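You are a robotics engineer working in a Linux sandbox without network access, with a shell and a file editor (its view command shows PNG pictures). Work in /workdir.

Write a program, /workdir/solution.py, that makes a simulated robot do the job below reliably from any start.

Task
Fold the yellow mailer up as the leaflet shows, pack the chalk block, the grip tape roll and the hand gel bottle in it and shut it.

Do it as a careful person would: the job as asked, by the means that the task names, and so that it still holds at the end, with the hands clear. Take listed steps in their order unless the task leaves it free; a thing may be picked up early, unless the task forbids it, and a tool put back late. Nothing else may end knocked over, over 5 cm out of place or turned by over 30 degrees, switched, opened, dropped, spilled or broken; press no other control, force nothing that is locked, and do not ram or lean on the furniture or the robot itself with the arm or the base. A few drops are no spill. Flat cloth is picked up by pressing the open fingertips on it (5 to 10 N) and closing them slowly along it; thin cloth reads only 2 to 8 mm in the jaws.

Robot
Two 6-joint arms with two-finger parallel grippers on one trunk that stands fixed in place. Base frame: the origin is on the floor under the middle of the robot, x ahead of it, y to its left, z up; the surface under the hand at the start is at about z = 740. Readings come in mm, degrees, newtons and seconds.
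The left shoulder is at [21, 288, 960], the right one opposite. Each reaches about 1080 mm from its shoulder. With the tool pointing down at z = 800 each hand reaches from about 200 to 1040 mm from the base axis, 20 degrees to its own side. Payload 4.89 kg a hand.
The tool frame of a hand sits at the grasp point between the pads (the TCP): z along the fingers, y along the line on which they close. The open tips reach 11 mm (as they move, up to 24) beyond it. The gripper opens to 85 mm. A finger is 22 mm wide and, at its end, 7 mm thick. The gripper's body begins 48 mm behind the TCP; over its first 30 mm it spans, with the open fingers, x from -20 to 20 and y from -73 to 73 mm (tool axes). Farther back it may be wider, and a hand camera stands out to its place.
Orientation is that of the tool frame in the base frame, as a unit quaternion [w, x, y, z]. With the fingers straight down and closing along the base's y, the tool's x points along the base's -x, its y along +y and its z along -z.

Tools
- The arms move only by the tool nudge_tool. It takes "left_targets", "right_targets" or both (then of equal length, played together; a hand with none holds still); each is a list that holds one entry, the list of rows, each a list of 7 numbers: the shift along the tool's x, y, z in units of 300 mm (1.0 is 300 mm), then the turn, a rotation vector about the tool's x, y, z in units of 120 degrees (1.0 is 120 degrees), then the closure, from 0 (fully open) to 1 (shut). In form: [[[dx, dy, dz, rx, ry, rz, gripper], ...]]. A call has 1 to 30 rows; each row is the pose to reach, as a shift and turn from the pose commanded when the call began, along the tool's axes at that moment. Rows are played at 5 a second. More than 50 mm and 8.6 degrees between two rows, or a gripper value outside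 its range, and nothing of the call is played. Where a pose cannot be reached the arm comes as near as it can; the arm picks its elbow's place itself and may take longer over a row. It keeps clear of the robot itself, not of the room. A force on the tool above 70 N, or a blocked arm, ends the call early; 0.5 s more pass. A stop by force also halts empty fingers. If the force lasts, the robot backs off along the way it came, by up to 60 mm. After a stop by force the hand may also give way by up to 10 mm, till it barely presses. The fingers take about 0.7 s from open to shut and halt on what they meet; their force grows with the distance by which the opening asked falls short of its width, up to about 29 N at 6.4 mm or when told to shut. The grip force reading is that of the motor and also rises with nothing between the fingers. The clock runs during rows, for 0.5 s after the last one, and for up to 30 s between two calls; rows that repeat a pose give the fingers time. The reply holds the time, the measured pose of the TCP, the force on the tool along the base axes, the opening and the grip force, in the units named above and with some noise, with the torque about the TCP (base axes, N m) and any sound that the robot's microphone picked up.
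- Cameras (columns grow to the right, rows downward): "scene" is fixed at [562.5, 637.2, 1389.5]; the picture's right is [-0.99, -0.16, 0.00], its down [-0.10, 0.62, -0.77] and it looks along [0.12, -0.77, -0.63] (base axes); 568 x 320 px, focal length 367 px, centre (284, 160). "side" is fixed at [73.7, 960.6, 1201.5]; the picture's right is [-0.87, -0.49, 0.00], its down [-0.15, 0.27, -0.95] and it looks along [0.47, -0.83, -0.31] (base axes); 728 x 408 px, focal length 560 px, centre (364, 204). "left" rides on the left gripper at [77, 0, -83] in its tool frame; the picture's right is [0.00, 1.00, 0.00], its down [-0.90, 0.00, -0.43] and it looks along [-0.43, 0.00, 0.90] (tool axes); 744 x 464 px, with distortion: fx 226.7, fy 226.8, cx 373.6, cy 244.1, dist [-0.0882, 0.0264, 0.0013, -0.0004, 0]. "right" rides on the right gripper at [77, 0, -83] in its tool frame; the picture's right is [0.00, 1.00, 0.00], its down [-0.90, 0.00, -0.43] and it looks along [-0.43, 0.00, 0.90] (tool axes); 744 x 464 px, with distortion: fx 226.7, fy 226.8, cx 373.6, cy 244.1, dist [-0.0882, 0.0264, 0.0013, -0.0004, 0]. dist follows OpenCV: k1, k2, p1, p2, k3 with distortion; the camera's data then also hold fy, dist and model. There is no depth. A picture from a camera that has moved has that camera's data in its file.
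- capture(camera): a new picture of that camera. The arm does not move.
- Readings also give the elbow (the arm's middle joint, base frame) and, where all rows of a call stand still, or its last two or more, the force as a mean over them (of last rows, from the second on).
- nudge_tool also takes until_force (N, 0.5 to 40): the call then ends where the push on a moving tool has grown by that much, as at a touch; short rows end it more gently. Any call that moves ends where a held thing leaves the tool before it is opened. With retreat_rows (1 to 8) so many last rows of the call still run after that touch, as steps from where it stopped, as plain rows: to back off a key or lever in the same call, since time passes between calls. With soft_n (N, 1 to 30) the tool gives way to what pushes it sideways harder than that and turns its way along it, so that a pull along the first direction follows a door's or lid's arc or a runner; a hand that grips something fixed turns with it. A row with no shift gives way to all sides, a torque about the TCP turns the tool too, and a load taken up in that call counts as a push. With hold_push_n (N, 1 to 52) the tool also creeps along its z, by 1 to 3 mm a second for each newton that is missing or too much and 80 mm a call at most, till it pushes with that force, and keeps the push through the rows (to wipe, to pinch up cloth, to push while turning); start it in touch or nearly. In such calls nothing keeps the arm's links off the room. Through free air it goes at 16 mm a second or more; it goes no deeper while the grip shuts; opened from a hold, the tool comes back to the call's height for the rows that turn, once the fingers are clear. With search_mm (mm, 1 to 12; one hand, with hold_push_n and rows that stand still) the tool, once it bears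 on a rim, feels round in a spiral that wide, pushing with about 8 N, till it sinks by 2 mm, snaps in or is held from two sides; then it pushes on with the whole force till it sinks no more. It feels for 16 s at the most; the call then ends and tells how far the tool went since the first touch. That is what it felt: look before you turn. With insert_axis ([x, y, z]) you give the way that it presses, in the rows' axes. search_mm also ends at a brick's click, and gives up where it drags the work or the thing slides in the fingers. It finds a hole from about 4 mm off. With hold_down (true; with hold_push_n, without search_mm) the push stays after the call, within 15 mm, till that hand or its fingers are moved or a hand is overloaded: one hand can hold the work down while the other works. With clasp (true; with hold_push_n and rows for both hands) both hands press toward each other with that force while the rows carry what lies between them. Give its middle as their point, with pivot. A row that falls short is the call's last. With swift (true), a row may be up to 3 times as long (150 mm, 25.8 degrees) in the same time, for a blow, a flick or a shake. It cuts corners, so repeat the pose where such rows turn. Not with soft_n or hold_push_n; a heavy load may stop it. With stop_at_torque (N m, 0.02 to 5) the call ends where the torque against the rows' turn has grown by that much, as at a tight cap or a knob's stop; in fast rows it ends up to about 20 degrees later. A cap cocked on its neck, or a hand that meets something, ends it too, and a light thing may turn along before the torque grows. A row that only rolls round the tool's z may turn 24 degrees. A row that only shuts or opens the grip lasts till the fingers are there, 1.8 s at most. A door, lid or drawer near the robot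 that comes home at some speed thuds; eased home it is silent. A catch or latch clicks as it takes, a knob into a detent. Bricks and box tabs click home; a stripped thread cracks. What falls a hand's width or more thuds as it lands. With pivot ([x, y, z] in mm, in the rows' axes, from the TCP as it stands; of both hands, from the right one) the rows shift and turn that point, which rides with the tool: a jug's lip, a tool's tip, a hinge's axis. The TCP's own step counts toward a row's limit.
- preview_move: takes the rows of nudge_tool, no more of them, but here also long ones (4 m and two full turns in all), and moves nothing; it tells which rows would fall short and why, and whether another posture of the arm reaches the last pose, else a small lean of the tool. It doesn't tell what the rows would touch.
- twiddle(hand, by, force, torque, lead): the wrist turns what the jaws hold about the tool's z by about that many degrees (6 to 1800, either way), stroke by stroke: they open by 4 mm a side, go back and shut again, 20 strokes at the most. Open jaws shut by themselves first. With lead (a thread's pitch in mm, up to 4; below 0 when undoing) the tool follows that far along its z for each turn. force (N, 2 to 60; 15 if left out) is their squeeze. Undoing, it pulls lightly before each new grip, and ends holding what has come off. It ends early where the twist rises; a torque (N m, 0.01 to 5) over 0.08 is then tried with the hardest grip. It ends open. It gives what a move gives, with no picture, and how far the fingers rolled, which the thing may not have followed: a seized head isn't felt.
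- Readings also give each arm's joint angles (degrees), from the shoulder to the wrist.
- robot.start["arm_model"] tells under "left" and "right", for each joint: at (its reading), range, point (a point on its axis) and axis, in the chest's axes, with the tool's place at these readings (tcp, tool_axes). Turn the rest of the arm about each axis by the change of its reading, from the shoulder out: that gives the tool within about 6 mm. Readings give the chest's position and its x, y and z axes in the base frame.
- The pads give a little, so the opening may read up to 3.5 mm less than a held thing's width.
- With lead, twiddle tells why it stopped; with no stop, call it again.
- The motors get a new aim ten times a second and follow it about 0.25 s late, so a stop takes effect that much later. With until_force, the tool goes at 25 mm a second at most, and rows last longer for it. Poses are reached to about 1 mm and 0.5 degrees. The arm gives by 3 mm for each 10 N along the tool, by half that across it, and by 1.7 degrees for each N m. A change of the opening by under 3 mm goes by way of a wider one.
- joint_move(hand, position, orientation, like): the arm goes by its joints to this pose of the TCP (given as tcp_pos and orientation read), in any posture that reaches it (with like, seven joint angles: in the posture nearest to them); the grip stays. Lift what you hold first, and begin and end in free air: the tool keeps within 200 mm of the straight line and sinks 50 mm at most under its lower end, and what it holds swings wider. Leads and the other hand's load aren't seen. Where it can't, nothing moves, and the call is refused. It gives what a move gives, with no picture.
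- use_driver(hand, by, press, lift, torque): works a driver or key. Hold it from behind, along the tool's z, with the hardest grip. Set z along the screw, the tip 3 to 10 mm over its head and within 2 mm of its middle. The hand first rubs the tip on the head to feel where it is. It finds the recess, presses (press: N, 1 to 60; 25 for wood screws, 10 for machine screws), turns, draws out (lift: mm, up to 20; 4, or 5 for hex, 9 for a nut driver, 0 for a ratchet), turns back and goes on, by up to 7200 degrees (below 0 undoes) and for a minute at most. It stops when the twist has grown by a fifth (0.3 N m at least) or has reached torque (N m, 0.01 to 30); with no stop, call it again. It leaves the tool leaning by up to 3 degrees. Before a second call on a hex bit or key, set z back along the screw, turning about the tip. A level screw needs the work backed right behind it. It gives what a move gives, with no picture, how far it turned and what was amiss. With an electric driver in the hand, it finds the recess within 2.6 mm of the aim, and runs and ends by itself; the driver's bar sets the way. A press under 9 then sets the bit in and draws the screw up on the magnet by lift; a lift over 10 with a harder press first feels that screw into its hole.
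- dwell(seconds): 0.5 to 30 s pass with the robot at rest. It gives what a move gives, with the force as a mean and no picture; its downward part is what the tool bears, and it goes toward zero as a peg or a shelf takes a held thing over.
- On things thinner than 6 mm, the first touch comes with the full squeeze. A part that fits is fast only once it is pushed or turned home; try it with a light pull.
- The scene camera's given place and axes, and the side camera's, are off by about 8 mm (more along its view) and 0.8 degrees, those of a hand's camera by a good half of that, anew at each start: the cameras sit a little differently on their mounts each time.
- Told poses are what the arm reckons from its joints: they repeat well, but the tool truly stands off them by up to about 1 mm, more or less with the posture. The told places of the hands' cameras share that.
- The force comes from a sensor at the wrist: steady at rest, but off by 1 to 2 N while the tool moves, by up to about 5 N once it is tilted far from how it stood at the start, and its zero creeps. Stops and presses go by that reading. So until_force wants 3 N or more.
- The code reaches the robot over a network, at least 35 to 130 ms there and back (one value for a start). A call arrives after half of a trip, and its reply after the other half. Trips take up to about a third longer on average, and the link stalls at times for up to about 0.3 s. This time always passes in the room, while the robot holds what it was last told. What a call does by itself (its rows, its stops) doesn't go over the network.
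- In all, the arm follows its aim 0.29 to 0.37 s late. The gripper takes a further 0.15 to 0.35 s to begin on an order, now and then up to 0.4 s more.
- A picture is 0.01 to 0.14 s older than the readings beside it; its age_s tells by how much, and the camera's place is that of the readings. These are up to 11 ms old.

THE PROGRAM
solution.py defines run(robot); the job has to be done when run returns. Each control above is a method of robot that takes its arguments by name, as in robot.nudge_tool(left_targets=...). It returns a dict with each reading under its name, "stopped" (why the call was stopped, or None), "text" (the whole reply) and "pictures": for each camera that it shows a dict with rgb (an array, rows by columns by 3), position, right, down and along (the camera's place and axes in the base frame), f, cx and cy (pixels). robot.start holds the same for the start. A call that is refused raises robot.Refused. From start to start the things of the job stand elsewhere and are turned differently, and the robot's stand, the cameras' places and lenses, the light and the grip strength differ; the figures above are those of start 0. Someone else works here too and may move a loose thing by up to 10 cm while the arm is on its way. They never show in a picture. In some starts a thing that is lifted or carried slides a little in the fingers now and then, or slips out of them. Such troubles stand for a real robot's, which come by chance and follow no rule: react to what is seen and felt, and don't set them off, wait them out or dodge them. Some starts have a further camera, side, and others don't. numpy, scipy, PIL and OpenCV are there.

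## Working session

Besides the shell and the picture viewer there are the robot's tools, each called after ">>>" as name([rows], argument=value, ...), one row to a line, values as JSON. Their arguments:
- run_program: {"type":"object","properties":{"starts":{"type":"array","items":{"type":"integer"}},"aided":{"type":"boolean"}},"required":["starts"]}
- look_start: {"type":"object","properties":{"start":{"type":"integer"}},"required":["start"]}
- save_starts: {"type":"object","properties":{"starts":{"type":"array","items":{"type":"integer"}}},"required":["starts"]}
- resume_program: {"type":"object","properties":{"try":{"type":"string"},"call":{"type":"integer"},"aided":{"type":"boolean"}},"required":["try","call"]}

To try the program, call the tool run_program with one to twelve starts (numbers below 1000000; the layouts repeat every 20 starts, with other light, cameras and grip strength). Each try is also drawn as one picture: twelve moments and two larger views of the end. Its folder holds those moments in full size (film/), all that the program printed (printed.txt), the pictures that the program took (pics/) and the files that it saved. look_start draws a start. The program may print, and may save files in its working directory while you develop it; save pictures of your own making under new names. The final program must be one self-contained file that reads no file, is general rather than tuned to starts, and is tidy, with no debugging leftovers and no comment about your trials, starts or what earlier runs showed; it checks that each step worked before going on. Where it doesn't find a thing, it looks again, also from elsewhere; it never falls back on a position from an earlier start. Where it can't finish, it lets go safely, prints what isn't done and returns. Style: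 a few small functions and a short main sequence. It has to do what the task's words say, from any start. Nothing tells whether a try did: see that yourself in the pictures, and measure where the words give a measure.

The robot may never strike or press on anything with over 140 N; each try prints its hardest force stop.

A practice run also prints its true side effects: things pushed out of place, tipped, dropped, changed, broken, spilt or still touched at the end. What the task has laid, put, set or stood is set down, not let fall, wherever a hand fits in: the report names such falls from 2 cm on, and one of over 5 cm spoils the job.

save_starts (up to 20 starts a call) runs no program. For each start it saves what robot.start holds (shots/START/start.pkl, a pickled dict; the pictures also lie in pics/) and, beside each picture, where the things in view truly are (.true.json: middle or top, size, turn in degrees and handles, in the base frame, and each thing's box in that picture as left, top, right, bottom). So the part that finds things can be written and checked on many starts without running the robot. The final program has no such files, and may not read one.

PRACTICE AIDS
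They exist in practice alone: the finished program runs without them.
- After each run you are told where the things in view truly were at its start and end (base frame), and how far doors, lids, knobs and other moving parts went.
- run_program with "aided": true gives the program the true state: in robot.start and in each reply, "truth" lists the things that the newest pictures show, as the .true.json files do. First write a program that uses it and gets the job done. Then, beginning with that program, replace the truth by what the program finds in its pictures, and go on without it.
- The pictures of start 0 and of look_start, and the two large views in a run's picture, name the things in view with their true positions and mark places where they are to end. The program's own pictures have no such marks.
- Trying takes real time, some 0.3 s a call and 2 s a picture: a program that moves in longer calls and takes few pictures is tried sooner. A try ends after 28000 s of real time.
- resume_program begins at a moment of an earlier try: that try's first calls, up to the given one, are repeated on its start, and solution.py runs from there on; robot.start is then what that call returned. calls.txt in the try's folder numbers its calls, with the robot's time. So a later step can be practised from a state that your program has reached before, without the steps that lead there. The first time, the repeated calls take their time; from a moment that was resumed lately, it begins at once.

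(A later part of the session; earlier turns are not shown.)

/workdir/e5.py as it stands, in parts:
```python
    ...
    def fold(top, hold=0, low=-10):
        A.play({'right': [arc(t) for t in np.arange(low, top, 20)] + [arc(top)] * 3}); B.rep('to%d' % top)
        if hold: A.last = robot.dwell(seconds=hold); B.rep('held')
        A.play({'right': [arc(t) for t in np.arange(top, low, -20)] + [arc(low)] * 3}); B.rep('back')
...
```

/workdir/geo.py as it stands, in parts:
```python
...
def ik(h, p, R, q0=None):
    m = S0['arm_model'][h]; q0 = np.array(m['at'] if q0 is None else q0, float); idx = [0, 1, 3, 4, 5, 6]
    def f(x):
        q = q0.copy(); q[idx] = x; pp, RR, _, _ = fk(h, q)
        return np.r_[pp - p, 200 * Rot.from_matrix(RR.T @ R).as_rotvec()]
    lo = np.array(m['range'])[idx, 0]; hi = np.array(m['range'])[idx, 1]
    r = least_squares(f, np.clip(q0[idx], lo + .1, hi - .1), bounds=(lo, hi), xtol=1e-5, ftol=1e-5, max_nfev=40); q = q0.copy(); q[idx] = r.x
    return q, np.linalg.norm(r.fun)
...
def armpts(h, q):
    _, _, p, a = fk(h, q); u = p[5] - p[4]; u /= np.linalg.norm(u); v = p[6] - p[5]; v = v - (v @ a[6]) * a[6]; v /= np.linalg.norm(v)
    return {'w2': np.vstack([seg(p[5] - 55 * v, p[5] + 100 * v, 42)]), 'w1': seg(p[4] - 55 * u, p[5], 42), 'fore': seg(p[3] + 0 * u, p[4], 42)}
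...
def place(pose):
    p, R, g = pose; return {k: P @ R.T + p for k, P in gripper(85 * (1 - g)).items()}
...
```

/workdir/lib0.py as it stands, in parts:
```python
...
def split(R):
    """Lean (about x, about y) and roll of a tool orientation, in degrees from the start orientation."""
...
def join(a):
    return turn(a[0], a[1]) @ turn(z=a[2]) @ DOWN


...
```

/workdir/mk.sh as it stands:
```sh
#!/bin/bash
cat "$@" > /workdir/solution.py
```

View /workdir/tmp/tops.png

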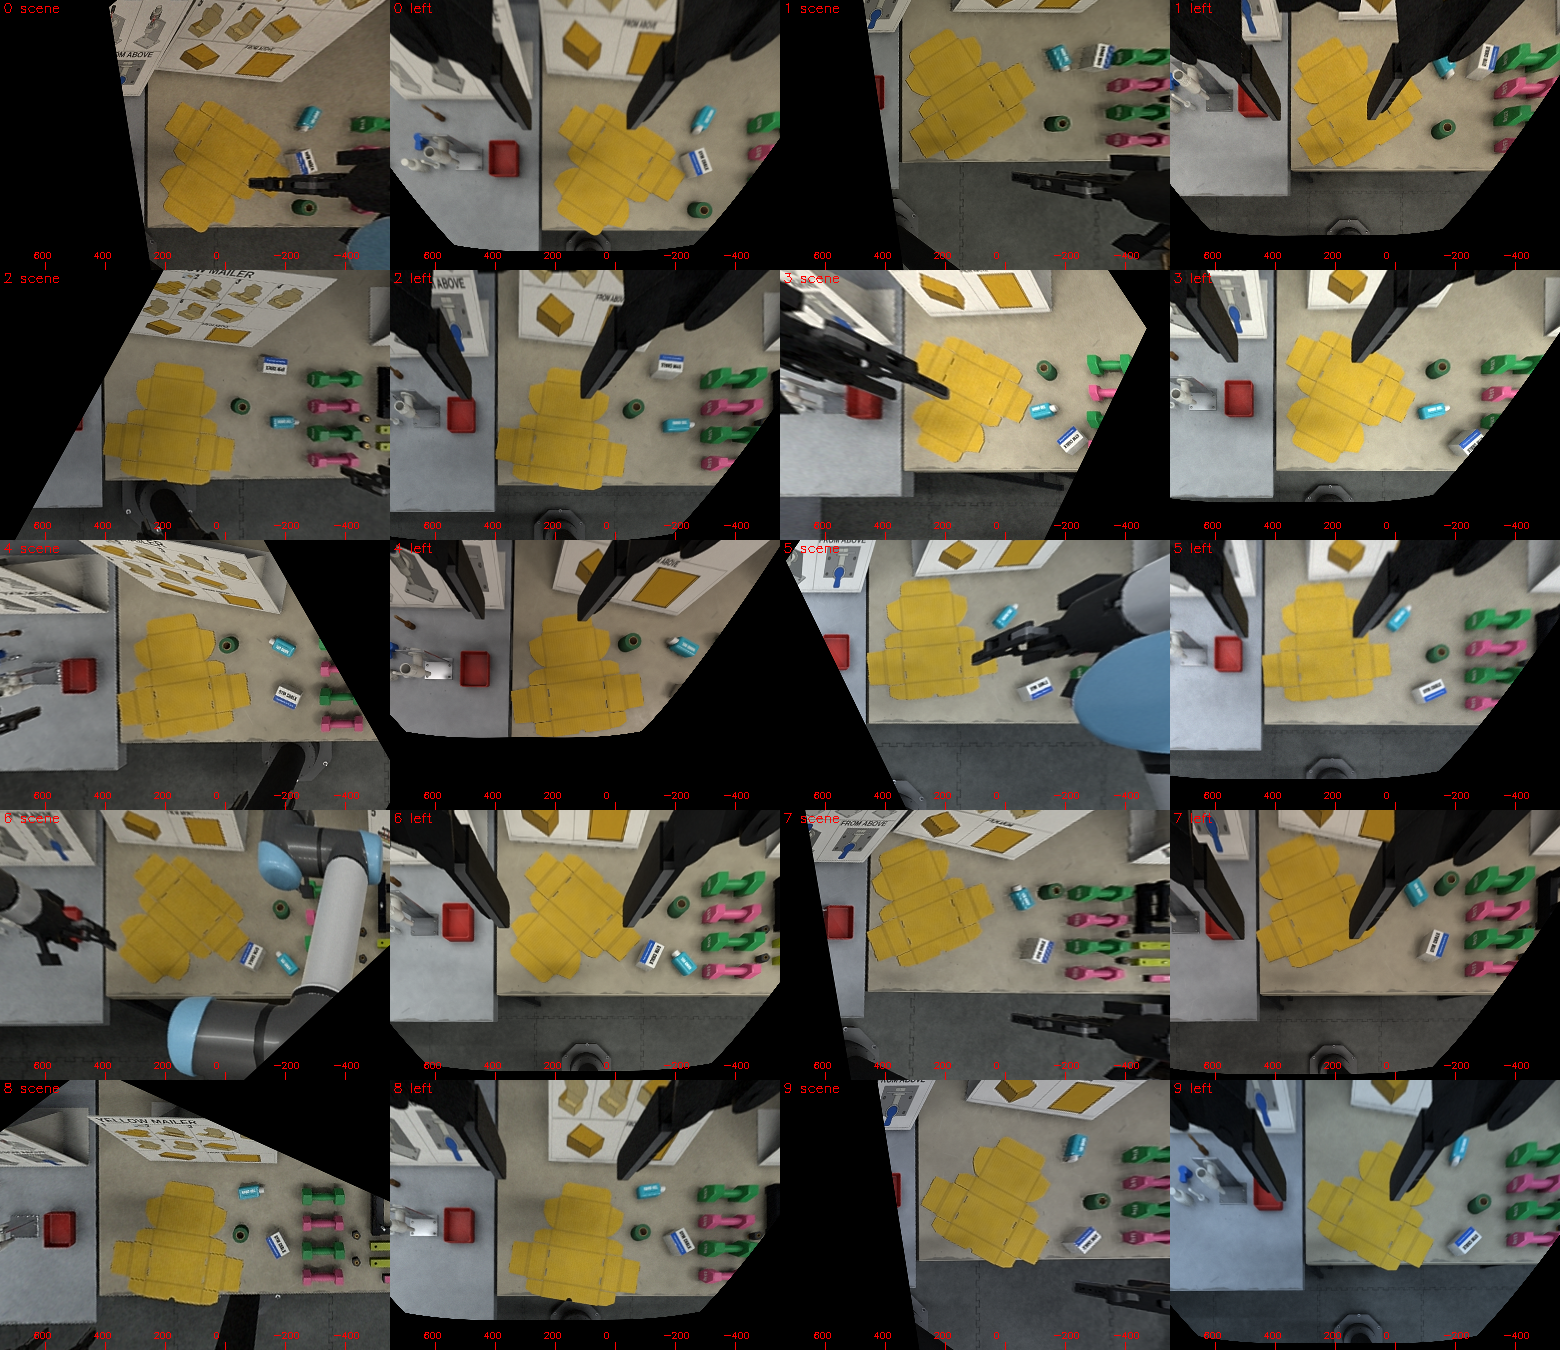

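```bash
cd /workdir && cat > arms.py <<'EOF'
import cv2
import numpy as np
from scipy.optimize import least_squares
from scipy.spatial.transform import Rotation

HANDS = ('left', 'right')
SIDE = {'left': -1, 'right': 1}
OTHER = {'left': 'right', 'right': 'left'}
TABLE = 740.0
DOWN = np.diag([-1.0, 1.0, -1.0])


class Failed(Exception):
    """A step did not work and cannot be put right."""


def sind(a):
    return np.sin(np.radians(a))


def cosd(a):
    return np.cos(np.radians(a))


def unit(v):
    return np.asarray(v, float) / max(np.linalg.norm(v), 1e-9)


def turn(x=0.0, y=0.0, z=0.0):
    return Rotation.from_rotvec(np.radians([x, y, z])).as_matrix()


def wrap(angle, period=360.0):
    return (angle + period / 2) % period - period / 2


# ---------------------------------------------------------------- arms
# A hand pose is [x, y, z, lean about x, lean about y, roll, gap]: the point between the ends of the
# fingers, the turn from "fingers down, camera toward the robot", and the opening, in the base frame.

def axes(pose):
    return turn(pose[3], pose[4]) @ turn(z=pose[5]) @ DOWN


def finger_length(gap):
    """How far the finger ends stand beyond the TCP."""
    return np.sqrt(57.5 ** 2 - (gap / 2 - 5.5) ** 2) - 33.4


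def tcp(pose):
    return pose[:3] - finger_length(pose[6]) * axes(pose)[:, 2]


def resting(pose):
    """The pose raised so that the lowest corner of the fingers has its height."""
    slope = np.abs(axes(pose)[2])
    return shifted(pose, z=11 * slope[0] + (pose[6] / 2 + 7) * slope[1])


def shifted(pose, x=0.0, y=0.0, z=0.0):
    return pose + [x, y, z, 0, 0, 0, 0]


def opened(pose, gap):
    return np.r_[pose[:6], gap]


def steps(start, waypoints, mm):
    """Rows through the waypoints, short enough for nudge_tool."""
    rows = []
    for goal in waypoints:
        change = goal - start
        n = int(np.ceil(max(np.linalg.norm(change[:3]) / mm, np.linalg.norm(change[3:6]) / 7.5, 1)))
        rows += [start + change * k / n for k in range(1, n + 1)]
        start = goal
    return rows


class Arms:
    """Plays paths of hand poses and keeps track of the poses last commanded."""

    def __init__(self, robot):
        self.robot, self.reply = robot, robot.start
        self.pose = {hand: self.measured(hand) for hand in HANDS}

    def measured(self, hand):
        w, x, y, z = self.reply[hand + '_orientation']
        frame = Rotation.from_quat([x, y, z, w]).as_matrix()
        up = -frame[:, 2]
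        lean = unit(np.cross([0, 0, 1], up)) * np.degrees(np.arccos(np.clip(up[2], -1, 1)))
        flat = turn(*lean).T @ frame @ DOWN
        gap = np.clip(self.reply[hand + '_grip_width'], 0, 85)
        end = np.array(self.reply[hand + '_tcp_pos']) - finger_length(gap) * up
        return np.r_[end, lean[:2], np.degrees(np.arctan2(flat[1, 0], flat[0, 0])), gap]

    def force(self, hand):
        return np.array(self.reply.get(hand + '_mean force', self.reply[hand + '_wrist_force']))

    def play(self, paths, **options):
        """Plays rows for one or both hands; tells whether all of them were reached."""
        count = max(map(len, paths.values()))
        for first in range(0, count, 30):
            targets = {}
            for hand, path in paths.items():
                part = [path[min(k, len(path) - 1)] for k in range(first, min(first + 30, count))]
                origin, frame = tcp(self.pose[hand]), axes(self.pose[hand])
                targets[hand + '_targets'] = [[
                    np.r_[frame.T @ (tcp(p) - origin) / 300,
                          np.degrees(Rotation.from_matrix(frame.T @ axes(p)).as_rotvec()) / 120,
                          np.clip(1 - p[6] / 85, 0, 1)].tolist() for p in part]]
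                self.pose[hand] = part[-1]
            self.reply = self.robot.nudge_tool(**targets, **options)
            astray = [hand for hand in paths
                      if self.reply['stopped'] or hand + ' hand out of reach' in self.reply['text']]
            for hand in astray:
                self.pose[hand] = opened(self.measured(hand), self.pose[hand][6])
            if astray:
                return False
        return True

    def move(self, paths, mm=40, still=0):
        """Takes the hands through their waypoints at `mm` a row, then rests for `still` rows."""
        rows = {hand: steps(self.pose[hand], list(path) + [path[-1]] * still, mm) for hand, path in paths.items()}
        if not self.play(rows):
            raise Failed('a hand did not get where it should: %s' % (self.reply['stopped'] or self.reply['text']))

    def wait(self, seconds):
        self.reply = self.robot.dwell(seconds=seconds)


class Frame:
    """The mailer's own axes: X along it, Y toward the lid, origin under the middle of its bottom."""

    def __init__(self, x, y, yaw):
        self.origin, self.yaw, self.axes = np.array([x, y, TABLE]), yaw, turn(z=yaw)

    def point(self, p):
        return self.origin + np.asarray(p, float) @ self.axes.T

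    def local(self, p):
        return (np.asarray(p, float) - self.origin) @ self.axes

    def pose(self, hand, x, y, z, out=0.0, back=0.0, roll=0.0, gap=0.0):
        """A hand pose; x, the lean `out` and the roll count toward the hand's own side."""
        s = SIDE[hand]
        lean = self.axes @ [-back, s * out, 0]
        return np.r_[self.point([s * x, y, z]), lean[:2], wrap(self.yaw + 90) + s * roll, gap]

EOF
cat > fold.py <<'EOF'

# ---------------------------------------------------------------- folding
CARD = 2.8          # thickness
WALL_Y = 59.0       # front and back crease
SIDE_X = 98.3       # side creases
EAR_X = 94.8        # ear creases
HEIGHT = 55.0       # walls, crease to crease
OVERHANG = 20.0     # the table's edge lies this far in front of the middle while folding
NOTCH = (120.0, 122.0)
SHOULDER = {'left': (60.0, 420.0), 'right': (60.0, -420.0)}


def within_reach(hand, point, roll):
    """A pose with the finger ends at that point, the wrist leaning toward the shoulder as far as it must."""
    away = point[:2] - SHOULDER[hand]
    lean = np.degrees(np.arcsin(np.clip((np.linalg.norm(away) - 885) / 266, 0, 0.7))) * unit(away)
    pose = np.r_[point, lean[1], -lean[0], roll, 0.0]
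    frame = axes(pose)
    corner = sum(size * np.tanh(frame[2, k] * 10) * frame[:, k] for k, size in ((0, 11), (1, 7)))
    return resting(shifted(pose, corner[0], corner[1]))


def slide(arms, route):
    """Cages the flat blank with a fingertip in each notch beside the lid and slides it along the route."""
    middle_yaw = (route[0][2] + route[-1][2]) / 2
    flip = 1 if sind(middle_yaw) < 0 else -1
    spin = wrap(middle_yaw + 90, 180) - middle_yaw

    def fingers(place, spread=0.0, z=0.6):
        frame = Frame(*place)
        return {hand: within_reach(hand, frame.point([flip * SIDE[hand] * (NOTCH[0] + spread), NOTCH[1] + spread / 4, z]),
                                   place[2] + spin) for hand in HANDS}

    def both(poses, **options):
        arms.move({hand: [p[hand] for p in poses] for hand in HANDS}, **options)

    both([fingers(route[0], 14, 70), fingers(route[0], 14, 20)])
    both([fingers(route[0], 14)] * 2 + [fingers(route[0])], mm=8)
    places = [np.array(route[0], float)]
    for goal in map(np.array, route[1:]):
        change = goal - places[-1]
        n = int(np.ceil((np.hypot(*change[:2]) + 3 * abs(change[2])) / 14)) + 1
        places += list(np.linspace(places[-1], goal, n + 1)[1:])
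    both([fingers(p) for p in places], mm=45, still=1)
    both([fingers(route[-1], 6), fingers(route[-1], 8, 70)], mm=25)


def hold_down(arms, box, hand, x=45.0, y=15.0):
    """Presses the card on the table with the closed fingers."""
    spot = resting(box.pose(hand, x, y, CARD, out=30))
    arms.move({hand: [shifted(spot, z=85), shifted(spot, z=12)]})
    before = arms.force(hand)
    arms.move({hand: [shifted(spot, z=-8)]}, mm=7, still=2)
    if arms.force(hand)[2] - before[2] < 10:
        raise Failed('the mailer is not under the holding hand')


def let_go(arms, hand, height=100.0):
    here = arms.pose[hand]
    arms.move({hand: [shifted(here, z=7), shifted(here, z=14), shifted(here, z=TABLE + height - here[2])]})


def behind(box, hand, contact, normal, reach, **lean):
    """The closed fingers behind a panel: they touch its edge at `contact`, `reach` mm from their ends."""
    pose = box.pose(hand, *contact, **lean)
    frame = axes(pose)
    normal = box.axes @ (np.array(normal) * [SIDE[hand], 1, 1])
    across = unit(normal - (normal @ frame[:, 2]) * frame[:, 2])
    thickness = 11 * abs(across @ frame[:, 0]) + 12 * abs(across @ frame[:, 1])
    return shifted(pose, *(reach * frame[:, 2] - thickness * across))


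def lift_lid(arms, box):
    """Rocks the blank over the table's edge, gets a finger under the lid and creases the back wall."""
    def rocker(tilt, z):
        pose = resting(box.pose('right', 45, -OVERHANG, CARD + z, out=15, roll=90, gap=57))
        lean = box.axes @ [tilt, 0, 0]
        return pose + [0, 0, 0, lean[0], lean[1], 0, 0]

    def under(angle, x=83.0):
        r = np.interp(angle, [20, 50], [191, 205])
        return behind(box, 'left', (x, WALL_Y + r * cosd(angle), r * sind(angle)), (0, -sind(angle), cosd(angle)), 20,
                      out=np.interp(angle, [10, 35, 60, 80], [40, 32, 15, 5]), back=np.interp(angle, [15, 35, 60], [0, 10, 22]))

    arms.move({'right': [rocker(0, 70), rocker(0, 10)], 'left': [shifted(under(11, 115), z=70), under(11, 115)]})
    arms.move({'right': [rocker(0, -6), rocker(0, -6), rocker(6, -6), rocker(12, -6)]}, mm=6, still=1)
    note('rocked', 'right')
    arms.move({'left': [under(11)]}, mm=15)
    arms.move({'right': [rocker(6, -6), rocker(0, -7), rocker(-1, -8)]}, still=2)
    note('rocked back', 'right', 'left')
    arms.move({'left': [under(a) for a in range(15, 81, 5)]}, still=3)
    note('lid 80', 'right', 'left')
    arms.move({'left': [under(a) for a in range(70, 29, -10)]}, still=2)
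    note('lid back', 'right', 'left')
    let_go(arms, 'right')


def fold_back_wall(arms, box):
    """Bends the back wall far over, so that it springs back to about upright."""
    def pushing(angle):
        r = np.interp(angle, [60, 100], [216, 150])
        bow = angle + 5
        contact = (10, WALL_Y + HEIGHT * cosd(angle) + (r - HEIGHT) * cosd(bow), HEIGHT * sind(angle) + (r - HEIGHT) * sind(bow))
        return behind(box, 'left', contact, (0, -sind(bow), cosd(bow)), np.interp(angle, [60, 80], [20, 0]),
                      out=15, back=np.interp(angle, [25, 55, 90, 130], [10, 25, 25, 10]))

    arms.move({'left': [shifted(arms.pose['left'], *(box.axes @ [-25, 25, 0])), shifted(pushing(20), *(box.axes @ [-40, 15, 0])), pushing(20)]})
    hold_down(arms, box, 'right', 150, 2)
    note('held', 'right', 'left')
    arms.move({'left': [pushing(a) for a in range(28, 141, 8)]}, still=2)
    note('back 140', 'right', 'left')
    arms.wait(15)
    arms.move({'left': [pushing(a) for a in range(130, 69, -10)]}, still=2)
    note('back released', 'right', 'left')
    arms.move({'left': [shifted(arms.pose['left'], *(box.axes @ [0, 15, 75])), box.pose('left', 170, 60, 260, out=20), box.pose('left', 120, -20, 160, out=30)]})
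    let_go(arms, 'right')


def fold_front_wall(arms, box):
    def pushing(angle, r=44.0):
        return box.pose('right', 55, -WALL_Y - r * cosd(angle) - 5, r * sind(angle) - 5, back=-35, roll=90)

    hold_down(arms, box, 'left')
    arms.move({'right': [box.pose('right', 55, -140, 60, back=-35, roll=90), box.pose('right', 55, -132, -22, back=-35, roll=90)]})
    arms.move({'right': [pushing(-20)] + [pushing(a) for a in range(-5, 141, 12)] + [pushing(140)]}, mm=15, still=2)
    note('front 140', 'right', 'left')
    arms.wait(15)
    arms.move({'right': [pushing(a) for a in range(125, 34, -15)]}, still=2)
    note('front released', 'right', 'left')
EOF
cat > dbg.py <<'EOF'
import builtins, pickle
np.set_printoptions(suppress=True)
_log = open('log.txt', 'w')
def print(*a, **k):
    builtins.print(*a, **k, file=_log, flush=True)
G = {}
def truth(r):
    t = r.get('truth')
    if isinstance(t, dict): t = t.get('things', t)
    return {x['name'].replace('yellow mailer ', ''): x for x in (t or [])}
def true_place(r):
    m = truth(r)['yellow mailer']; return (m['centre'][0], m['centre'][1], m['yaw'])
def angles(r):
    ab = lambda k: ''.join(w[0] for w in k.split()[:-1]) + k.split()[-1][:4]
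    return ' '.join('%s=%d' % (ab(k), round(v['now'])) for k, v in sorted(truth(r).items()) if 'now' in v and abs(v['now']) > 0.6)
def note(tag, *hands):
    a = G['arms']; r = a.reply; box = G.get('box') or Frame(0, 0, 0); m = truth(r).get('yellow mailer', {})
    s = '#%d %s t%.0f' % (G['n'][0], tag, r['t'])
    for h in hands:
        s += ' | %s %s d%s F%s g%.0f' % (h[0], box.local(a.measured(h)[:3]).round().astype(int), ((a.measured(h) - a.pose[h])[:3] @ box.axes).round(1), (a.force(h) @ box.axes).round(1), r[h + '_grip_width'])
    print(s, '|', angles(r), m.get('centre'), m.get('yaw'))
class Counting:
    def __init__(s, robot, n): s._r = robot; s.start = robot.start; s.Refused = robot.Refused; G['n'] = [n]
    def __getattr__(s, k):
        f = getattr(s._r, k)
        def call(**kw):
            G['n'][0] += 1; r = f(**kw)
            for l in r['text'].split('\n'):
                if any(w in l.lower() for w in ('sound', 'click', 'thud', 'hear', 'out of reach', 'stopped')): print('   #%d: %s' % (G['n'][0], l[:200]))
            return r
        return call
def begin(robot, n=0):
    G['arms'] = Arms(Counting(robot, n)); return G['arms']
def snap(*cams):
    for c in cams:
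        try: G['arms'].robot.capture(camera=c)
        except Exception as e: pass
def where():
    G['box'] = Frame(*true_place(G['arms'].reply)); return G['box']
EOF
cat > e7.py <<'EOF'
def run(robot):
    arms = begin(robot)
    EDGE = 437
    try:
        P = lambda x, y, z: np.array([x, y, TABLE + z, 0, 0, 0, 0.])
        for x, y in ((470, 345), (475, 250)):
            arms.move({'left': [P(x, y, 60), P(x, y, 25)]})
            arms.play({'left': steps(arms.pose['left'], [P(x, y, -25)], 4)}, until_force=5); print('height', x, y, arms.measured('left')[2], arms.reply['stopped'])
            arms.move({'left': [P(x, y, 60)]})
        arms.move({'left': [P(400, 200, 60), P(400, 200, -10)]})
        arms.play({'left': steps(arms.pose['left'], [P(450, 200, -10)], 4)}, until_force=5); print('edge', arms.measured('left')[0] + 11, arms.reply['stopped'])
        EDGE = arms.measured('left')[0] + 11
        arms.move({'left': [P(400, 200, -10), P(400, 200, 80)]})
        slide(arms, [true_place(arms.reply), (EDGE + OVERHANG, 56, -90)]); note('slid')
        lift_lid(arms, where()); note('lifted')
        fold_back_wall(arms, where()); note('back done')
        fold_front_wall(arms, where()); note('front done')
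    except Failed as e:
        print('FAILED', e); note('failed', 'left', 'right')
    snap('scene', 'side')
EOF
./mk.sh arms.py fold.py dbg.py e7.py
cat > mock.py <<'EOF'
"""offline robot: records rows, checks IK and hand-hand distance"""
import sys, numpy as np, pickle
from geo import *
class Mock:
    class Refused(Exception): pass
    def __init__(s, start=18, every=3):
        s.start = dict(pickle.load(open(f'/workdir/shots/{start}/start.pkl', 'rb'))); s.st = dict(s.start); s.n = 0; s.every = every
        s.p = {}; s.R = {}; s.q = {}; s.g = {}; s.rows = []
        for h in ('left', 'right'):
            w, x, y, z = s.st[h + '_orientation']; s.p[h] = np.array(s.st[h + '_tcp_pos']); s.R[h] = Rot.from_quat([x, y, z, w]).as_matrix(); s.q[h] = np.array(s.st[h + '_joint angles']); s.g[h] = 0
    def nudge_tool(s, **kw):
        s.n += 1; T = {h: kw[h + '_targets'][0] for h in ('left', 'right') if h + '_targets' in kw}
        p0 = dict(s.p); R0 = dict(s.R); N = len(list(T.values())[0]); worst = {}
        for i in range(N):
            for h, rows in T.items():
                r = np.array(rows[i]); p = p0[h] + R0[h] @ r[:3] * 300; R = R0[h] @ Rot.from_rotvec(np.radians(r[3:6] * 120)).as_matrix()
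                if np.linalg.norm(p - s.p[h]) > 50 or np.degrees(Rot.from_matrix(s.R[h].T @ R).magnitude()) > 8.6: print('#%d row %d too long' % (s.n, i), np.linalg.norm(p - s.p[h]))
                s.p[h], s.R[h], s.g[h] = p, R, r[6]
            if i % s.every == 0 or i == N - 1:
                pts = {}
                for h in ('left', 'right'):
                    if h in T:
                        s.q[h], e = ik(h, s.p[h], s.R[h], s.q[h])
                        if e > 1: worst[h] = max(worst.get(h, (0,)), (round(e), i, tuple(s.q[h].round())))
                    pts[h] = place((s.p[h], s.R[h], s.g[h])); pts[h].update(armpts(h, s.q[h]))
                d = cKDTree(np.vstack(list(pts['left'].values()))[::3]).query(np.vstack(list(pts['right'].values()))[::3])[0].min()
                if d < 35: worst['hands'] = min(worst.get('hands', (99,)), (round(d), i))
                for h in T:
                    w = s.p[h] - 242 * s.R[h][:, 2]
                    if np.hypot(*w[:2]) < 230 or s.q[h][3] > 150: worst[h + ' near'] = (w.round().tolist(), round(s.q[h][3]))
        if worst: print('#%d' % s.n, worst)
        s.st['t'] += N / 5 + 0.7
        for h in ('left', 'right'):
            x, y, z, w = Rot.from_matrix(s.R[h]).as_quat(); s.st.update({h + '_tcp_pos': s.p[h].tolist(), h + '_orientation': [w, x, y, z], h + '_grip_width': 85 * (1 - s.g[h])})
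            s.st[h + '_wrist_force'] = [0, 0, 3. * max(0, 752 - (s.p[h] + 23.8 * s.R[h][:, 2])[2])]
        s.st['text'] = ''; return dict(s.st)
    def dwell(s, seconds): s.st['t'] += seconds; return dict(s.st)
    def capture(s, camera): return {'text': ''}
EOF
cat > tmp/m1.py <<'EOF'
import sys; sys.path.insert(0,'/workdir')
from mock import Mock
exec(open('/workdir/arms.py').read()+open('/workdir/fold.py').read())
def note(t,*a): print(' ',t,m.n)
for edge,y,first in ((437,56,(629,56,-95)),(385,14,(550,14,-75)),(390,160,(560,189,-112)),(590,30,(732,28,-78)),(535,230,(773,244,-67))):
    print('==',edge,y); m=Mock(); arms=Arms(m); box=Frame(edge+20,y,-90)
    slide(arms,[first,(edge+20,y,-90)]); lift_lid(arms,box); fold_back_wall(arms,box); fold_front_wall(arms,box); print(m.st['t'])
EOF
time python3 tmp/m1.py
```

```text
== 437 56
  rocked 6
  rocked back 8
  lid 80 9
  lid back 10
  held 14
  back 140 15
  back released 16
#21 {'right near': ([173.0, 1.0, 936.0], 133)}
#22 {'right near': ([208.0, 1.0, 983.0], 132)}
  front 140 22
#23 {'right near': ([204.0, 1.0, 978.0], 132)}
  front released 23
90.89999999999999
== 385 14
  rocked 6
  rocked back 8
  lid 80 9
  lid back 10
  held 14
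  back 140 15
  back released 16
#21 {'right near': ([121.0, -41.0, 936.0], 142)}
#22 {'right near': ([222.0, -41.0, 981.0], 137)}
  front 140 22
#23 {'right near': ([152.0, -41.0, 978.0], 141)}
  front released 23
90.7
== 390 160
  rocked 6
  rocked back 8
  lid 80 9
  lid back 10
  held 14
  back 140 15
  back released 16
#21 {'right near': ([126.0, 105.0, 936.0], 119)}
#22 {'right near': ([185.0, 105.0, 996.0], 117)}
  front 140 22
#23 {'right near': ([157.0, 105.0, 978.0], 118)}
  front released 23
91.5
== 590 30
  rocked 6
  rocked back 8
  lid 80 9
  lid back 10
  held 14
#15 {'left': (1, 3, (np.float64(12.0), np.float64(74.0), np.float64(0.0), np.float64(2.0), np.float64(56.0), np.float64(71.0), np.float64(9.0)))}
  back 140 15
  back released 16
  front 140 22
  front released 23
90.89999999999999
== 535 230
  rocked 6
  rocked back 8
  lid 80 9
  lid back 10
  held 14
  back 140 15
  back released 16
  front 140 22
  front released 23
93.7
real	0m15.430s
user	0m15.362s
sys	0m0.111s
```

>>> run_program(starts=[18], aided=true)

```text
start 18: the program ran to its end; ended at 43 s after 22 calls; force stops 0; side effects: kit box is still touched; picture: runs/011_start18/film.png
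truly, at the start (base frame, mm): yellow mailer middle [629.0, 56.0, 741.0], turned -95.0 degrees; chalk block middle [527.0, -310.0, 755.0], turned 124.0 degrees; yellow mailer inside top [633.0, 55.0, 743.0], turned -95.0 degrees; grip tape roll middle [633.0, -220.0, 752.0], turned -27.0 degrees; hand gel bottle middle [755.0, -178.0, 751.0], turned 43.0 degrees; yellow mailer front wall middle [544.0, 63.0, 741.0], turned to 0.0 degrees (shut 90.0, open 0.0); yellow mailer left front ear middle [555.0, 184.0, 741.0], turned to -0.0 degrees (shut 90.0, open 0.0); yellow mailer left outer wall middle [640.0, 181.0, 741.0], turned to -0.0 degrees (shut 90.0, open 0.0); yellow mailer left wall top middle [643.0, 212.0, 741.0], turned to 0.0 degrees (shut 90.0, open 0.0); yellow mailer left inner wall middle [646.0, 242.0, 741.0], turned to 0.0 degrees (shut 90.0, open 0.0); yellow mailer right front ear middle [534.0, -57.0, 741.0], turned to -0.0 degrees (shut 90.0, open 0.0); yellow mailer back wall middle [716.0, 48.0, 741.0], turned to -0.0 degrees (shut 90.0, open 0.0); yellow mailer left back ear middle [725.0, 169.0, 741.0], turned to 0.0 degrees (shut 90.0, open 0.0); vinyl hand weight middle [594.0, -490.0, 764.0], turned 0.0 degrees; yellow mailer right outer wall middle [619.0, -70.0, 741.0], turned to -0.0 degrees (shut 90.0, open 0.0); vinyl hand weight middle [506.0, -490.0, 761.0], turned 0.0 degrees
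truly, at the end (base frame, mm): yellow mailer middle [518.0, 89.0, 741.0], turned -112.0 degrees; chalk block middle [527.0, -310.0, 755.0], turned 124.0 degrees; yellow mailer inside top [522.0, 87.0, 743.0], turned -112.0 degrees; grip tape roll middle [633.0, -220.0, 752.0], turned -27.0 degrees; hand gel bottle middle [755.0, -178.0, 751.0], turned 43.0 degrees; yellow mailer front wall middle [439.0, 122.0, 742.0], turned to 0.1 degrees (shut 90.0, open 0.0); yellow mailer right outer wall middle [470.0, -28.0, 742.0], turned to 0.0 degrees (shut 90.0, open 0.0); yellow mailer right front ear middle [394.0, 9.0, 742.0], turned to 0.0 degrees (shut 90.0, open 0.0); yellow mailer left lid wing middle [719.0, 122.0, 742.0], turned to 0.1 degrees (shut 90.0, open 0.0); yellow mailer right wall top middle [459.0, -56.0, 742.0], turned to 0.0 degrees (shut 90.0, open 0.0); yellow mailer back wall middle [599.0, 56.0, 741.0], turned to 0.0 degrees (shut 90.0, open 0.0); yellow mailer right back ear middle [551.0, -55.0, 742.0], turned to 0.0 degrees (shut 90.0, open 0.0); yellow mailer tuck flap middle [752.0, -8.0, 742.0], turned to -0.0 degrees (shut 90.0, open 0.0); yellow mailer right inner wall middle [447.0, -84.0, 742.0], turned to 0.0 degrees (shut 90.0, open 0.0); yellow mailer lid middle [677.0, 23.0, 741.0], turned to 0.0 degrees (shut 90.0, open 0.0); yellow mailer left back ear middle [643.0, 168.0, 742.0], turned to 0.1 degrees (shut 90.0, open 0.0)
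truly, parts that move: yellow mailer front wall turns from 90 (shut) to 0 (open) degrees: 0 at the start, 0 to 0.1 on the way, 0.1 at the end; yellow mailer left front ear turns from 90 (shut) to 0 (open) degrees: -0 at the start, -0 to 0.1 on the way, 0.1 at the end; yellow mailer left outer wall turns from 90 (shut) to 0 (open) degrees: -0 at the start, -0 to -0 on the way, 0 at the end; yellow mailer left wall top turns from 90 (shut) to 0 (open) degrees: 0 at the start, 0 to 0 on the way, 0 at the end; yellow mailer left inner wall turns from 90 (shut) to 0 (open) degrees: 0 at the start, 0 to 0 on the way, 0 at the end; yellow mailer right front ear turns from 90 (shut) to 0 (open) degrees: -0 at the start, -0 to -0 on the way, 0 at the end; yellow mailer back wall turns from 90 (shut) to 0 (open) degrees: -0 at the start, -0 to -0 on the way, 0 at the end; yellow mailer left back ear turns from 90 (shut) to 0 (open) degrees: 0 at the start, 0 to 0.1 on the way, 0.1 at the end
```

```bash
cd /workdir; cat $(ls -d runs/* | tail -1)/log.txt | cut -c1-300
```

```text
   #2: stopped in row 9 (left hand): the force on the tool changed by as much as was asked; the commanded pose now lies on the row's line, as far along as the tool got
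height 470 345 740.4637432602009 stopped in row 9 (left hand): the force on the tool changed by as much as was asked; the commanded pose now lies on the row's line, as far along as the tool got
   #5: stopped in row 9 (left hand): the force on the tool changed by as much as was asked; the commanded pose now lies on the row's line, as far along as the tool got
height 475 250 740.2636479149833 stopped in row 9 (left hand): the force on the tool changed by as much as was asked; the commanded pose now lies on the row's line, as far along as the tool got
   #8: stopped in row 9 (left hand): the force on the tool changed by as much as was asked; the commanded pose now lies on the row's line, as far along as the tool got
edge 436.50465506838464 stopped in row 9 (left hand): the force on the tool changed by as much as was asked; the commanded pose now lies on the row's line, as far along as the tool got
#13 slid t27 |  [507.0, 94.0, 742.0] -111.0
#15 rocked t33 | r [ 45 -21   2] d[-0.3 -1.2  2.5] F[-1.  -1.9  5.4] g59 |  [518.0, 89.0, 741.0] -112.0
#17 rocked back t36 | r [ 45 -17   4] d[-0.3  3.1  6.7] F[-0.1  4.7 13.7] g59 | l [-82 250  15] d[-1.1 -0.3  2.8] F[ 1.1 -0.3  3.5] g0 |  [518.0, 88.0, 741.0] -112.0
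#18 lid 80 t40 | r [ 45 -17   4] d[-0.3  2.8  6.7] F[ 0.1  4.2 13.6] g59 | l [-81  96 181] d[-0.1 -1.2  1.8] F[-1.9 -1.3 -1.4] g0 |  [518.0, 88.0, 741.0] -112.0
#19 lid back t42 | r [ 45 -17   4] d[-0.4  2.6  6.6] F[ 1.5  4.6 14.2] g59 | l [-80 238  77] d[-0.7 -0.4  3. ] F[0.7 0.2 1.9] g0 |  [518.0, 88.0, 741.0] -112.0
   #20: stopped in row 3 (right hand): the held thing left the tool; the commanded pose is now the measured one
FAILED a hand did not get where it should: stopped in row 3 (right hand): the held thing left the tool; the commanded pose is now the measured one
#20 failed t43 | l [-81 238  76] d[-0.9 -0.3  1.9] F[ 0.5 -0.8  1.2] g0 | r [ 45 -20   7] d[0. 0. 0.] F[ 0.3 -0.4  0. ] g57 |  [518.0, 89.0, 741.0] -112.0
```

View /workdir/runs/011_start18/film.png

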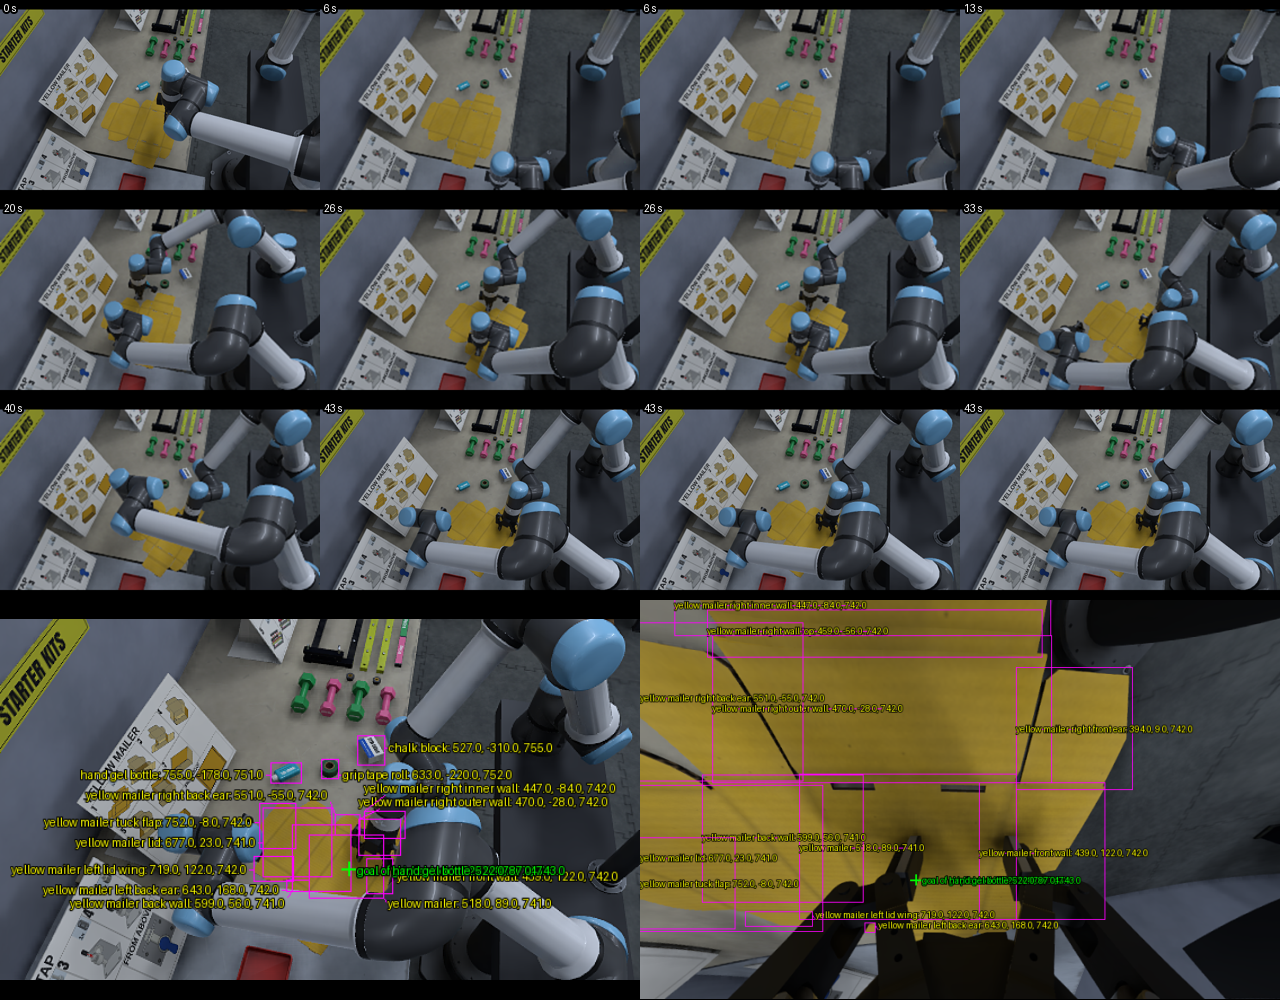

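```bash
cd /workdir
python3 - <<'EOF'
s=open('/workdir/arms.py').read()
old=s[s.index("    def play(self"):s.index("    def wait(self")]
new='''    def play(self, paths, **options):
        """Plays up to 30 rows for one or both hands; tells whether all of them were reached."""
        targets = {}
        for hand, rows in paths.items():
            origin, frame = tcp(self.pose[hand]), axes(self.pose[hand])
            targets[hand + '_targets'] = [[
                np.r_[frame.T @ (tcp(p) - origin) / 300,
                      np.degrees(Rotation.from_matrix(frame.T @ axes(p)).as_rotvec()) / 120,
                      np.clip(1 - p[6] / 85, 0, 1)].tolist() for p in rows]]
            self.pose[hand] = rows[-1]
        self.reply = self.robot.nudge_tool(**targets, **options)
        astray = [hand for hand in paths if self.reply['stopped'] or hand + ' hand out of reach' in self.reply['text']]
        for hand in astray:
            self.pose[hand] = opened(self.measured(hand), self.pose[hand][6])
        return not astray

    def move(self, paths, mm=40, still=0):
        """Takes the hands through their waypoints at `mm` a row, then rests for `still` rows."""
        rows = {hand: steps(self.pose[hand], list(path) + [path[-1]] * still, mm) for hand, path in paths.items()}
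        while any(rows.values()):
            done = min(30, max(map(len, rows.values())))
            if not self.play({hand: (r + r[-1:] * done)[:done] for hand, r in rows.items() if r}):
                reason = self.reply['stopped'] or 'a pose is out of reach'
                if 'left the tool' not in reason:
                    raise Failed(reason)
                done = int(re.search(r'row (\\d+)', reason).group(1)) - 1
                rows = {hand: r and r[:done] + steps(self.pose[hand], r[done:] or r[-1:], mm) for hand, r in rows.items()}
            rows = {hand: r[done:] for hand, r in rows.items()}

'''
s=s.replace(old,new).replace("import cv2\n","import re\n\nimport cv2\n",1)
open('/workdir/arms.py','w').write(s)
EOF
cat > e8.py <<'EOF'
def run(robot):
    arms = begin(robot, 10)
    start = np.array([629, 56, -95.]); goal = np.array([456.5, 56, -90])
    def fingers(place, spread=0.0, z=0.6):
        frame = Frame(*place)
        return {hand: within_reach(hand, frame.point([SIDE[hand] * (NOTCH[0] + spread), NOTCH[1] + spread / 4, z]), place[2] + 90) for hand in HANDS}
    def both(poses, **options):
        arms.move({hand: [p[hand] for p in poses] for hand in HANDS}, **options)
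    where()
    both([fingers(start, 14, 70), fingers(start, 14, 20)], still=2); note('above', *HANDS)
    both([fingers(start, 14)], mm=8, still=2); note('down', *HANDS); snap('left', 'right')
    both([fingers(start)], mm=8, still=2); note('in', *HANDS); snap('left', 'right')
    for k in (0.05, 0.1, 0.2, 0.3, 0.5):
        both([fingers(start + (goal - start) * k)], mm=14); G['box'] = Frame(*(start + (goal - start) * k)); note('k%.2f' % k, *HANDS)
    snap('left', 'right')
EOF
./mk.sh arms.py fold.py dbg.py e8.py
```

```text
(no output)
```

>>> resume_program(try="011_start18", call=9, aided=true)

```text
start 18: the program ran to its end; ended at 29 s after 14 calls; force stops 0; side effects: none; picture: runs/012_start18/film.png
truly, at the start (base frame, mm): yellow mailer middle [629.0, 56.0, 741.0], turned -95.0 degrees; chalk block middle [527.0, -310.0, 755.0], turned 124.0 degrees; yellow mailer inside top [633.0, 55.0, 743.0], turned -95.0 degrees; grip tape roll middle [633.0, -220.0, 752.0], turned -27.0 degrees; hand gel bottle middle [755.0, -178.0, 751.0], turned 43.0 degrees; yellow mailer front wall middle [544.0, 63.0, 741.0], turned to 0.0 degrees (shut 90.0, open 0.0); yellow mailer left front ear middle [555.0, 184.0, 741.0], turned to -0.0 degrees (shut 90.0, open 0.0); yellow mailer left outer wall middle [640.0, 181.0, 741.0], turned to -0.0 degrees (shut 90.0, open 0.0); yellow mailer left wall top middle [643.0, 212.0, 741.0], turned to 0.0 degrees (shut 90.0, open 0.0); yellow mailer left inner wall middle [646.0, 242.0, 741.0], turned to 0.0 degrees (shut 90.0, open 0.0); yellow mailer right front ear middle [534.0, -57.0, 741.0], turned to -0.0 degrees (shut 90.0, open 0.0); yellow mailer back wall middle [716.0, 48.0, 741.0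], turned to -0.0 degrees (shut 90.0, open 0.0); yellow mailer left back ear middle [725.0, 169.0, 741.0], turned to 0.0 degrees (shut 90.0, open 0.0); vinyl hand weight middle [594.0, -490.0, 764.0], turned 0.0 degrees; yellow mailer right outer wall middle [619.0, -70.0, 741.0], turned to -0.0 degrees (shut 90.0, open 0.0); vinyl hand weight middle [506.0, -490.0, 761.0], turned 0.0 degrees
truly, at the end (base frame, mm): yellow mailer middle [542.0, 58.0, 742.0], turned -93.0 degrees; chalk block middle [527.0, -310.0, 755.0], turned 124.0 degrees; yellow mailer inside top [546.0, 58.0, 743.0], turned -93.0 degrees; grip tape roll middle [633.0, -220.0, 752.0], turned -27.0 degrees; hand gel bottle middle [755.0, -178.0, 751.0], turned 43.0 degrees; yellow mailer right back ear middle [621.0, -67.0, 742.0], turned to 0.0 degrees (shut 90.0, open 0.0); yellow mailer left back ear middle [633.0, 175.0, 742.0], turned to 0.0 degrees (shut 90.0, open 0.0); yellow mailer left lid wing middle [720.0, 156.0, 742.0], turned to 0.0 degrees (shut 90.0, open 0.0); yellow mailer right lid wing middle [710.0, -58.0, 742.0], turned to 0.0 degrees (shut 90.0, open 0.0); yellow mailer right outer wall middle [536.0, -68.0, 742.0], turned to 0.0 degrees (shut 90.0, open 0.0); yellow mailer left outer wall middle [548.0, 184.0, 742.0], turned to 0.0 degrees (shut 90.0, open 0.0); yellow mailer back wall middle [629.0, 54.0, 742.0], turned to -0.0 degrees (shut 90.0, open 0.0); yellow mailer right wall top middle [535.0, -99.0, 742.0], turned to -0.0 degrees (shut 90.0, open 0.0); yellow mailer left wall top middle [550.0, 215.0, 742.0], turned to -0.0 degrees (shut 90.0, open 0.0); yellow mailer lid middle [714.0, 50.0, 742.0], turned to 0.0 degrees (shut 90.0, open 0.0); yellow mailer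 right inner wall middle [533.0, -129.0, 742.0], turned to -0.0 degrees (shut 90.0, open 0.0)
truly, parts that move: yellow mailer front wall turns from 90 (shut) to 0 (open) degrees: 0 at the start, 0 to 0 on the way, 0 at the end; yellow mailer left front ear turns from 90 (shut) to 0 (open) degrees: -0 at the start, -0 to -0 on the way, -0 at the end; yellow mailer left outer wall turns from 90 (shut) to 0 (open) degrees: -0 at the start, -0 to -0 on the way, 0 at the end; yellow mailer left wall top turns from 90 (shut) to 0 (open) degrees: 0 at the start, 0 to 0 on the way, -0 at the end; yellow mailer left inner wall turns from 90 (shut) to 0 (open) degrees: 0 at the start, 0 to 0 on the way, -0 at the end; yellow mailer right front ear turns from 90 (shut) to 0 (open) degrees: -0 at the start, -0 to -0 on the way, -0 at the end; yellow mailer back wall turns from 90 (shut) to 0 (open) degrees: -0 at the start, -0 to -0 on the way, -0 at the end; yellow mailer left back ear turns from 90 (shut) to 0 (open) degrees: 0 at the start, 0 to 0 on the way, 0 at the end
```

```bash
cd /workdir; cat $(ls -d runs/* | tail -1)/log.txt | cut -c1-300; ls $(ls -d runs/* | tail -1)/pics
```

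```text
#11 above t20 | l [-135  125   20] d[-0.9 -0.2 -0.2] F[ 0.1 -0.3  0.3] g0 | r [134 125  19] d[ 0.1 -0.3 -0.8] F[-0.6  0.7 -0.4] g0 |  [629.0, 56.0, 741.0] -95.0
#12 down t22 | l [-135  126    0] d[-0.8  0.2 -0.1] F[-0.1 -0.3  0.4] g0 | r [134 125   0] d[ 0.1 -0.  -0.2] F[-1.  -0.6  0.4] g0 |  [629.0, 56.0, 741.0] -95.0
#15 in t24 | l [-121  122    1] d[-0.8  0.3 -0. ] F[-0.2 -0.3 -0. ] g0 | r [120 122   1] d[-0.1 -0.1  0.1] F[-0.   0.9  0.1] g0 |  [629.0, 56.0, 741.0] -95.0
#18 k0.05 t25 | l [-121  123    1] d[-0.5  0.8  0.1] F[-0.1 -0.3  0.3] g0 | r [120 122   1] d[ 0.1 -0.3  0.2] F[ 0.1  0.  -0.2] g0 |  [620.0, 57.0, 742.0] -95.0
#19 k0.10 t26 | l [-121  122    1] d[-0.8  0.4  0.1] F[-0.3 -0.4  0.1] g0 | r [121 121   0] d[ 0.6 -0.7 -0.1] F[ 0.3  0.2 -0.5] g0 |  [612.0, 57.0, 742.0] -95.0
#20 k0.20 t27 | l [-121  122    1] d[-0.9  0.5 -0. ] F[-0.1 -0.1  0.3] g0 | r [120 122   1] d[ 0.4 -0.5  0.1] F[0.3 0.2 0. ] g0 |  [595.0, 57.0, 742.0] -94.0
#21 k0.30 t28 | l [-121  122    0] d[-1.   0.1 -0.3] F[-0.2  0.5  0.8] g0 | r [121 122   0] d[ 0.6 -0.4 -0.1] F[-0.8  0.4 -0.5] g0 |  [577.0, 58.0, 742.0] -94.0
#22 k0.50 t29 | l [-121  122    1] d[-0.6  0.2 -0. ] F[ 0.  -0.1  0.4] g0 | r [121 121   0] d[ 0.7 -1.  -0.3] F[0.8 1.2 0.2] g0 |  [542.0, 58.0, 742.0] -93.0
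016_left.json
016_left.png
017_right.json
017_right.png
019_left.json
019_left.png
020_right.json
020_right.png
027_left.json
027_left.png
028_right.json
028_right.png
```

```bash
cd /workdir && cat > e8.py <<'EOF'
def run(robot):
    arms = begin(robot, 22)
    start = np.array([629, 56, -95.]); goal = np.array([456.5, 56, -90])
    def fingers(place, spread=0.0, z=0.6):
        frame = Frame(*place)
        return {hand: within_reach(hand, frame.point([SIDE[hand] * (NOTCH[0] + spread), NOTCH[1] + spread / 4, z]), place[2] + 90) for hand in HANDS}
    def both(poses, **options):
        arms.move({hand: [p[hand] for p in poses] for hand in HANDS}, **options)
    where()
    for k, z, mm in ((0.6, .6, 14), (0.8, .6, 14), (1, .6, 14), (0, .6, 14), (1, .6, 14), (0, -.6, 14), (1, -.6, 14), (0, -.6, 25), (1, -.6, 25)):
        both([fingers(start + (goal - start) * k, 0, z)], mm=mm); G['box'] = Frame(*(start + (goal - start) * k)); note('k%.2f' % k, *HANDS)
EOF
./mk.sh arms.py fold.py dbg.py e8.py; cat runs/012_start18/calls.txt | tail -3
```

```text
21 29.2 s nudge_tool
22 29.3 s capture
23 29.4 s capture
```

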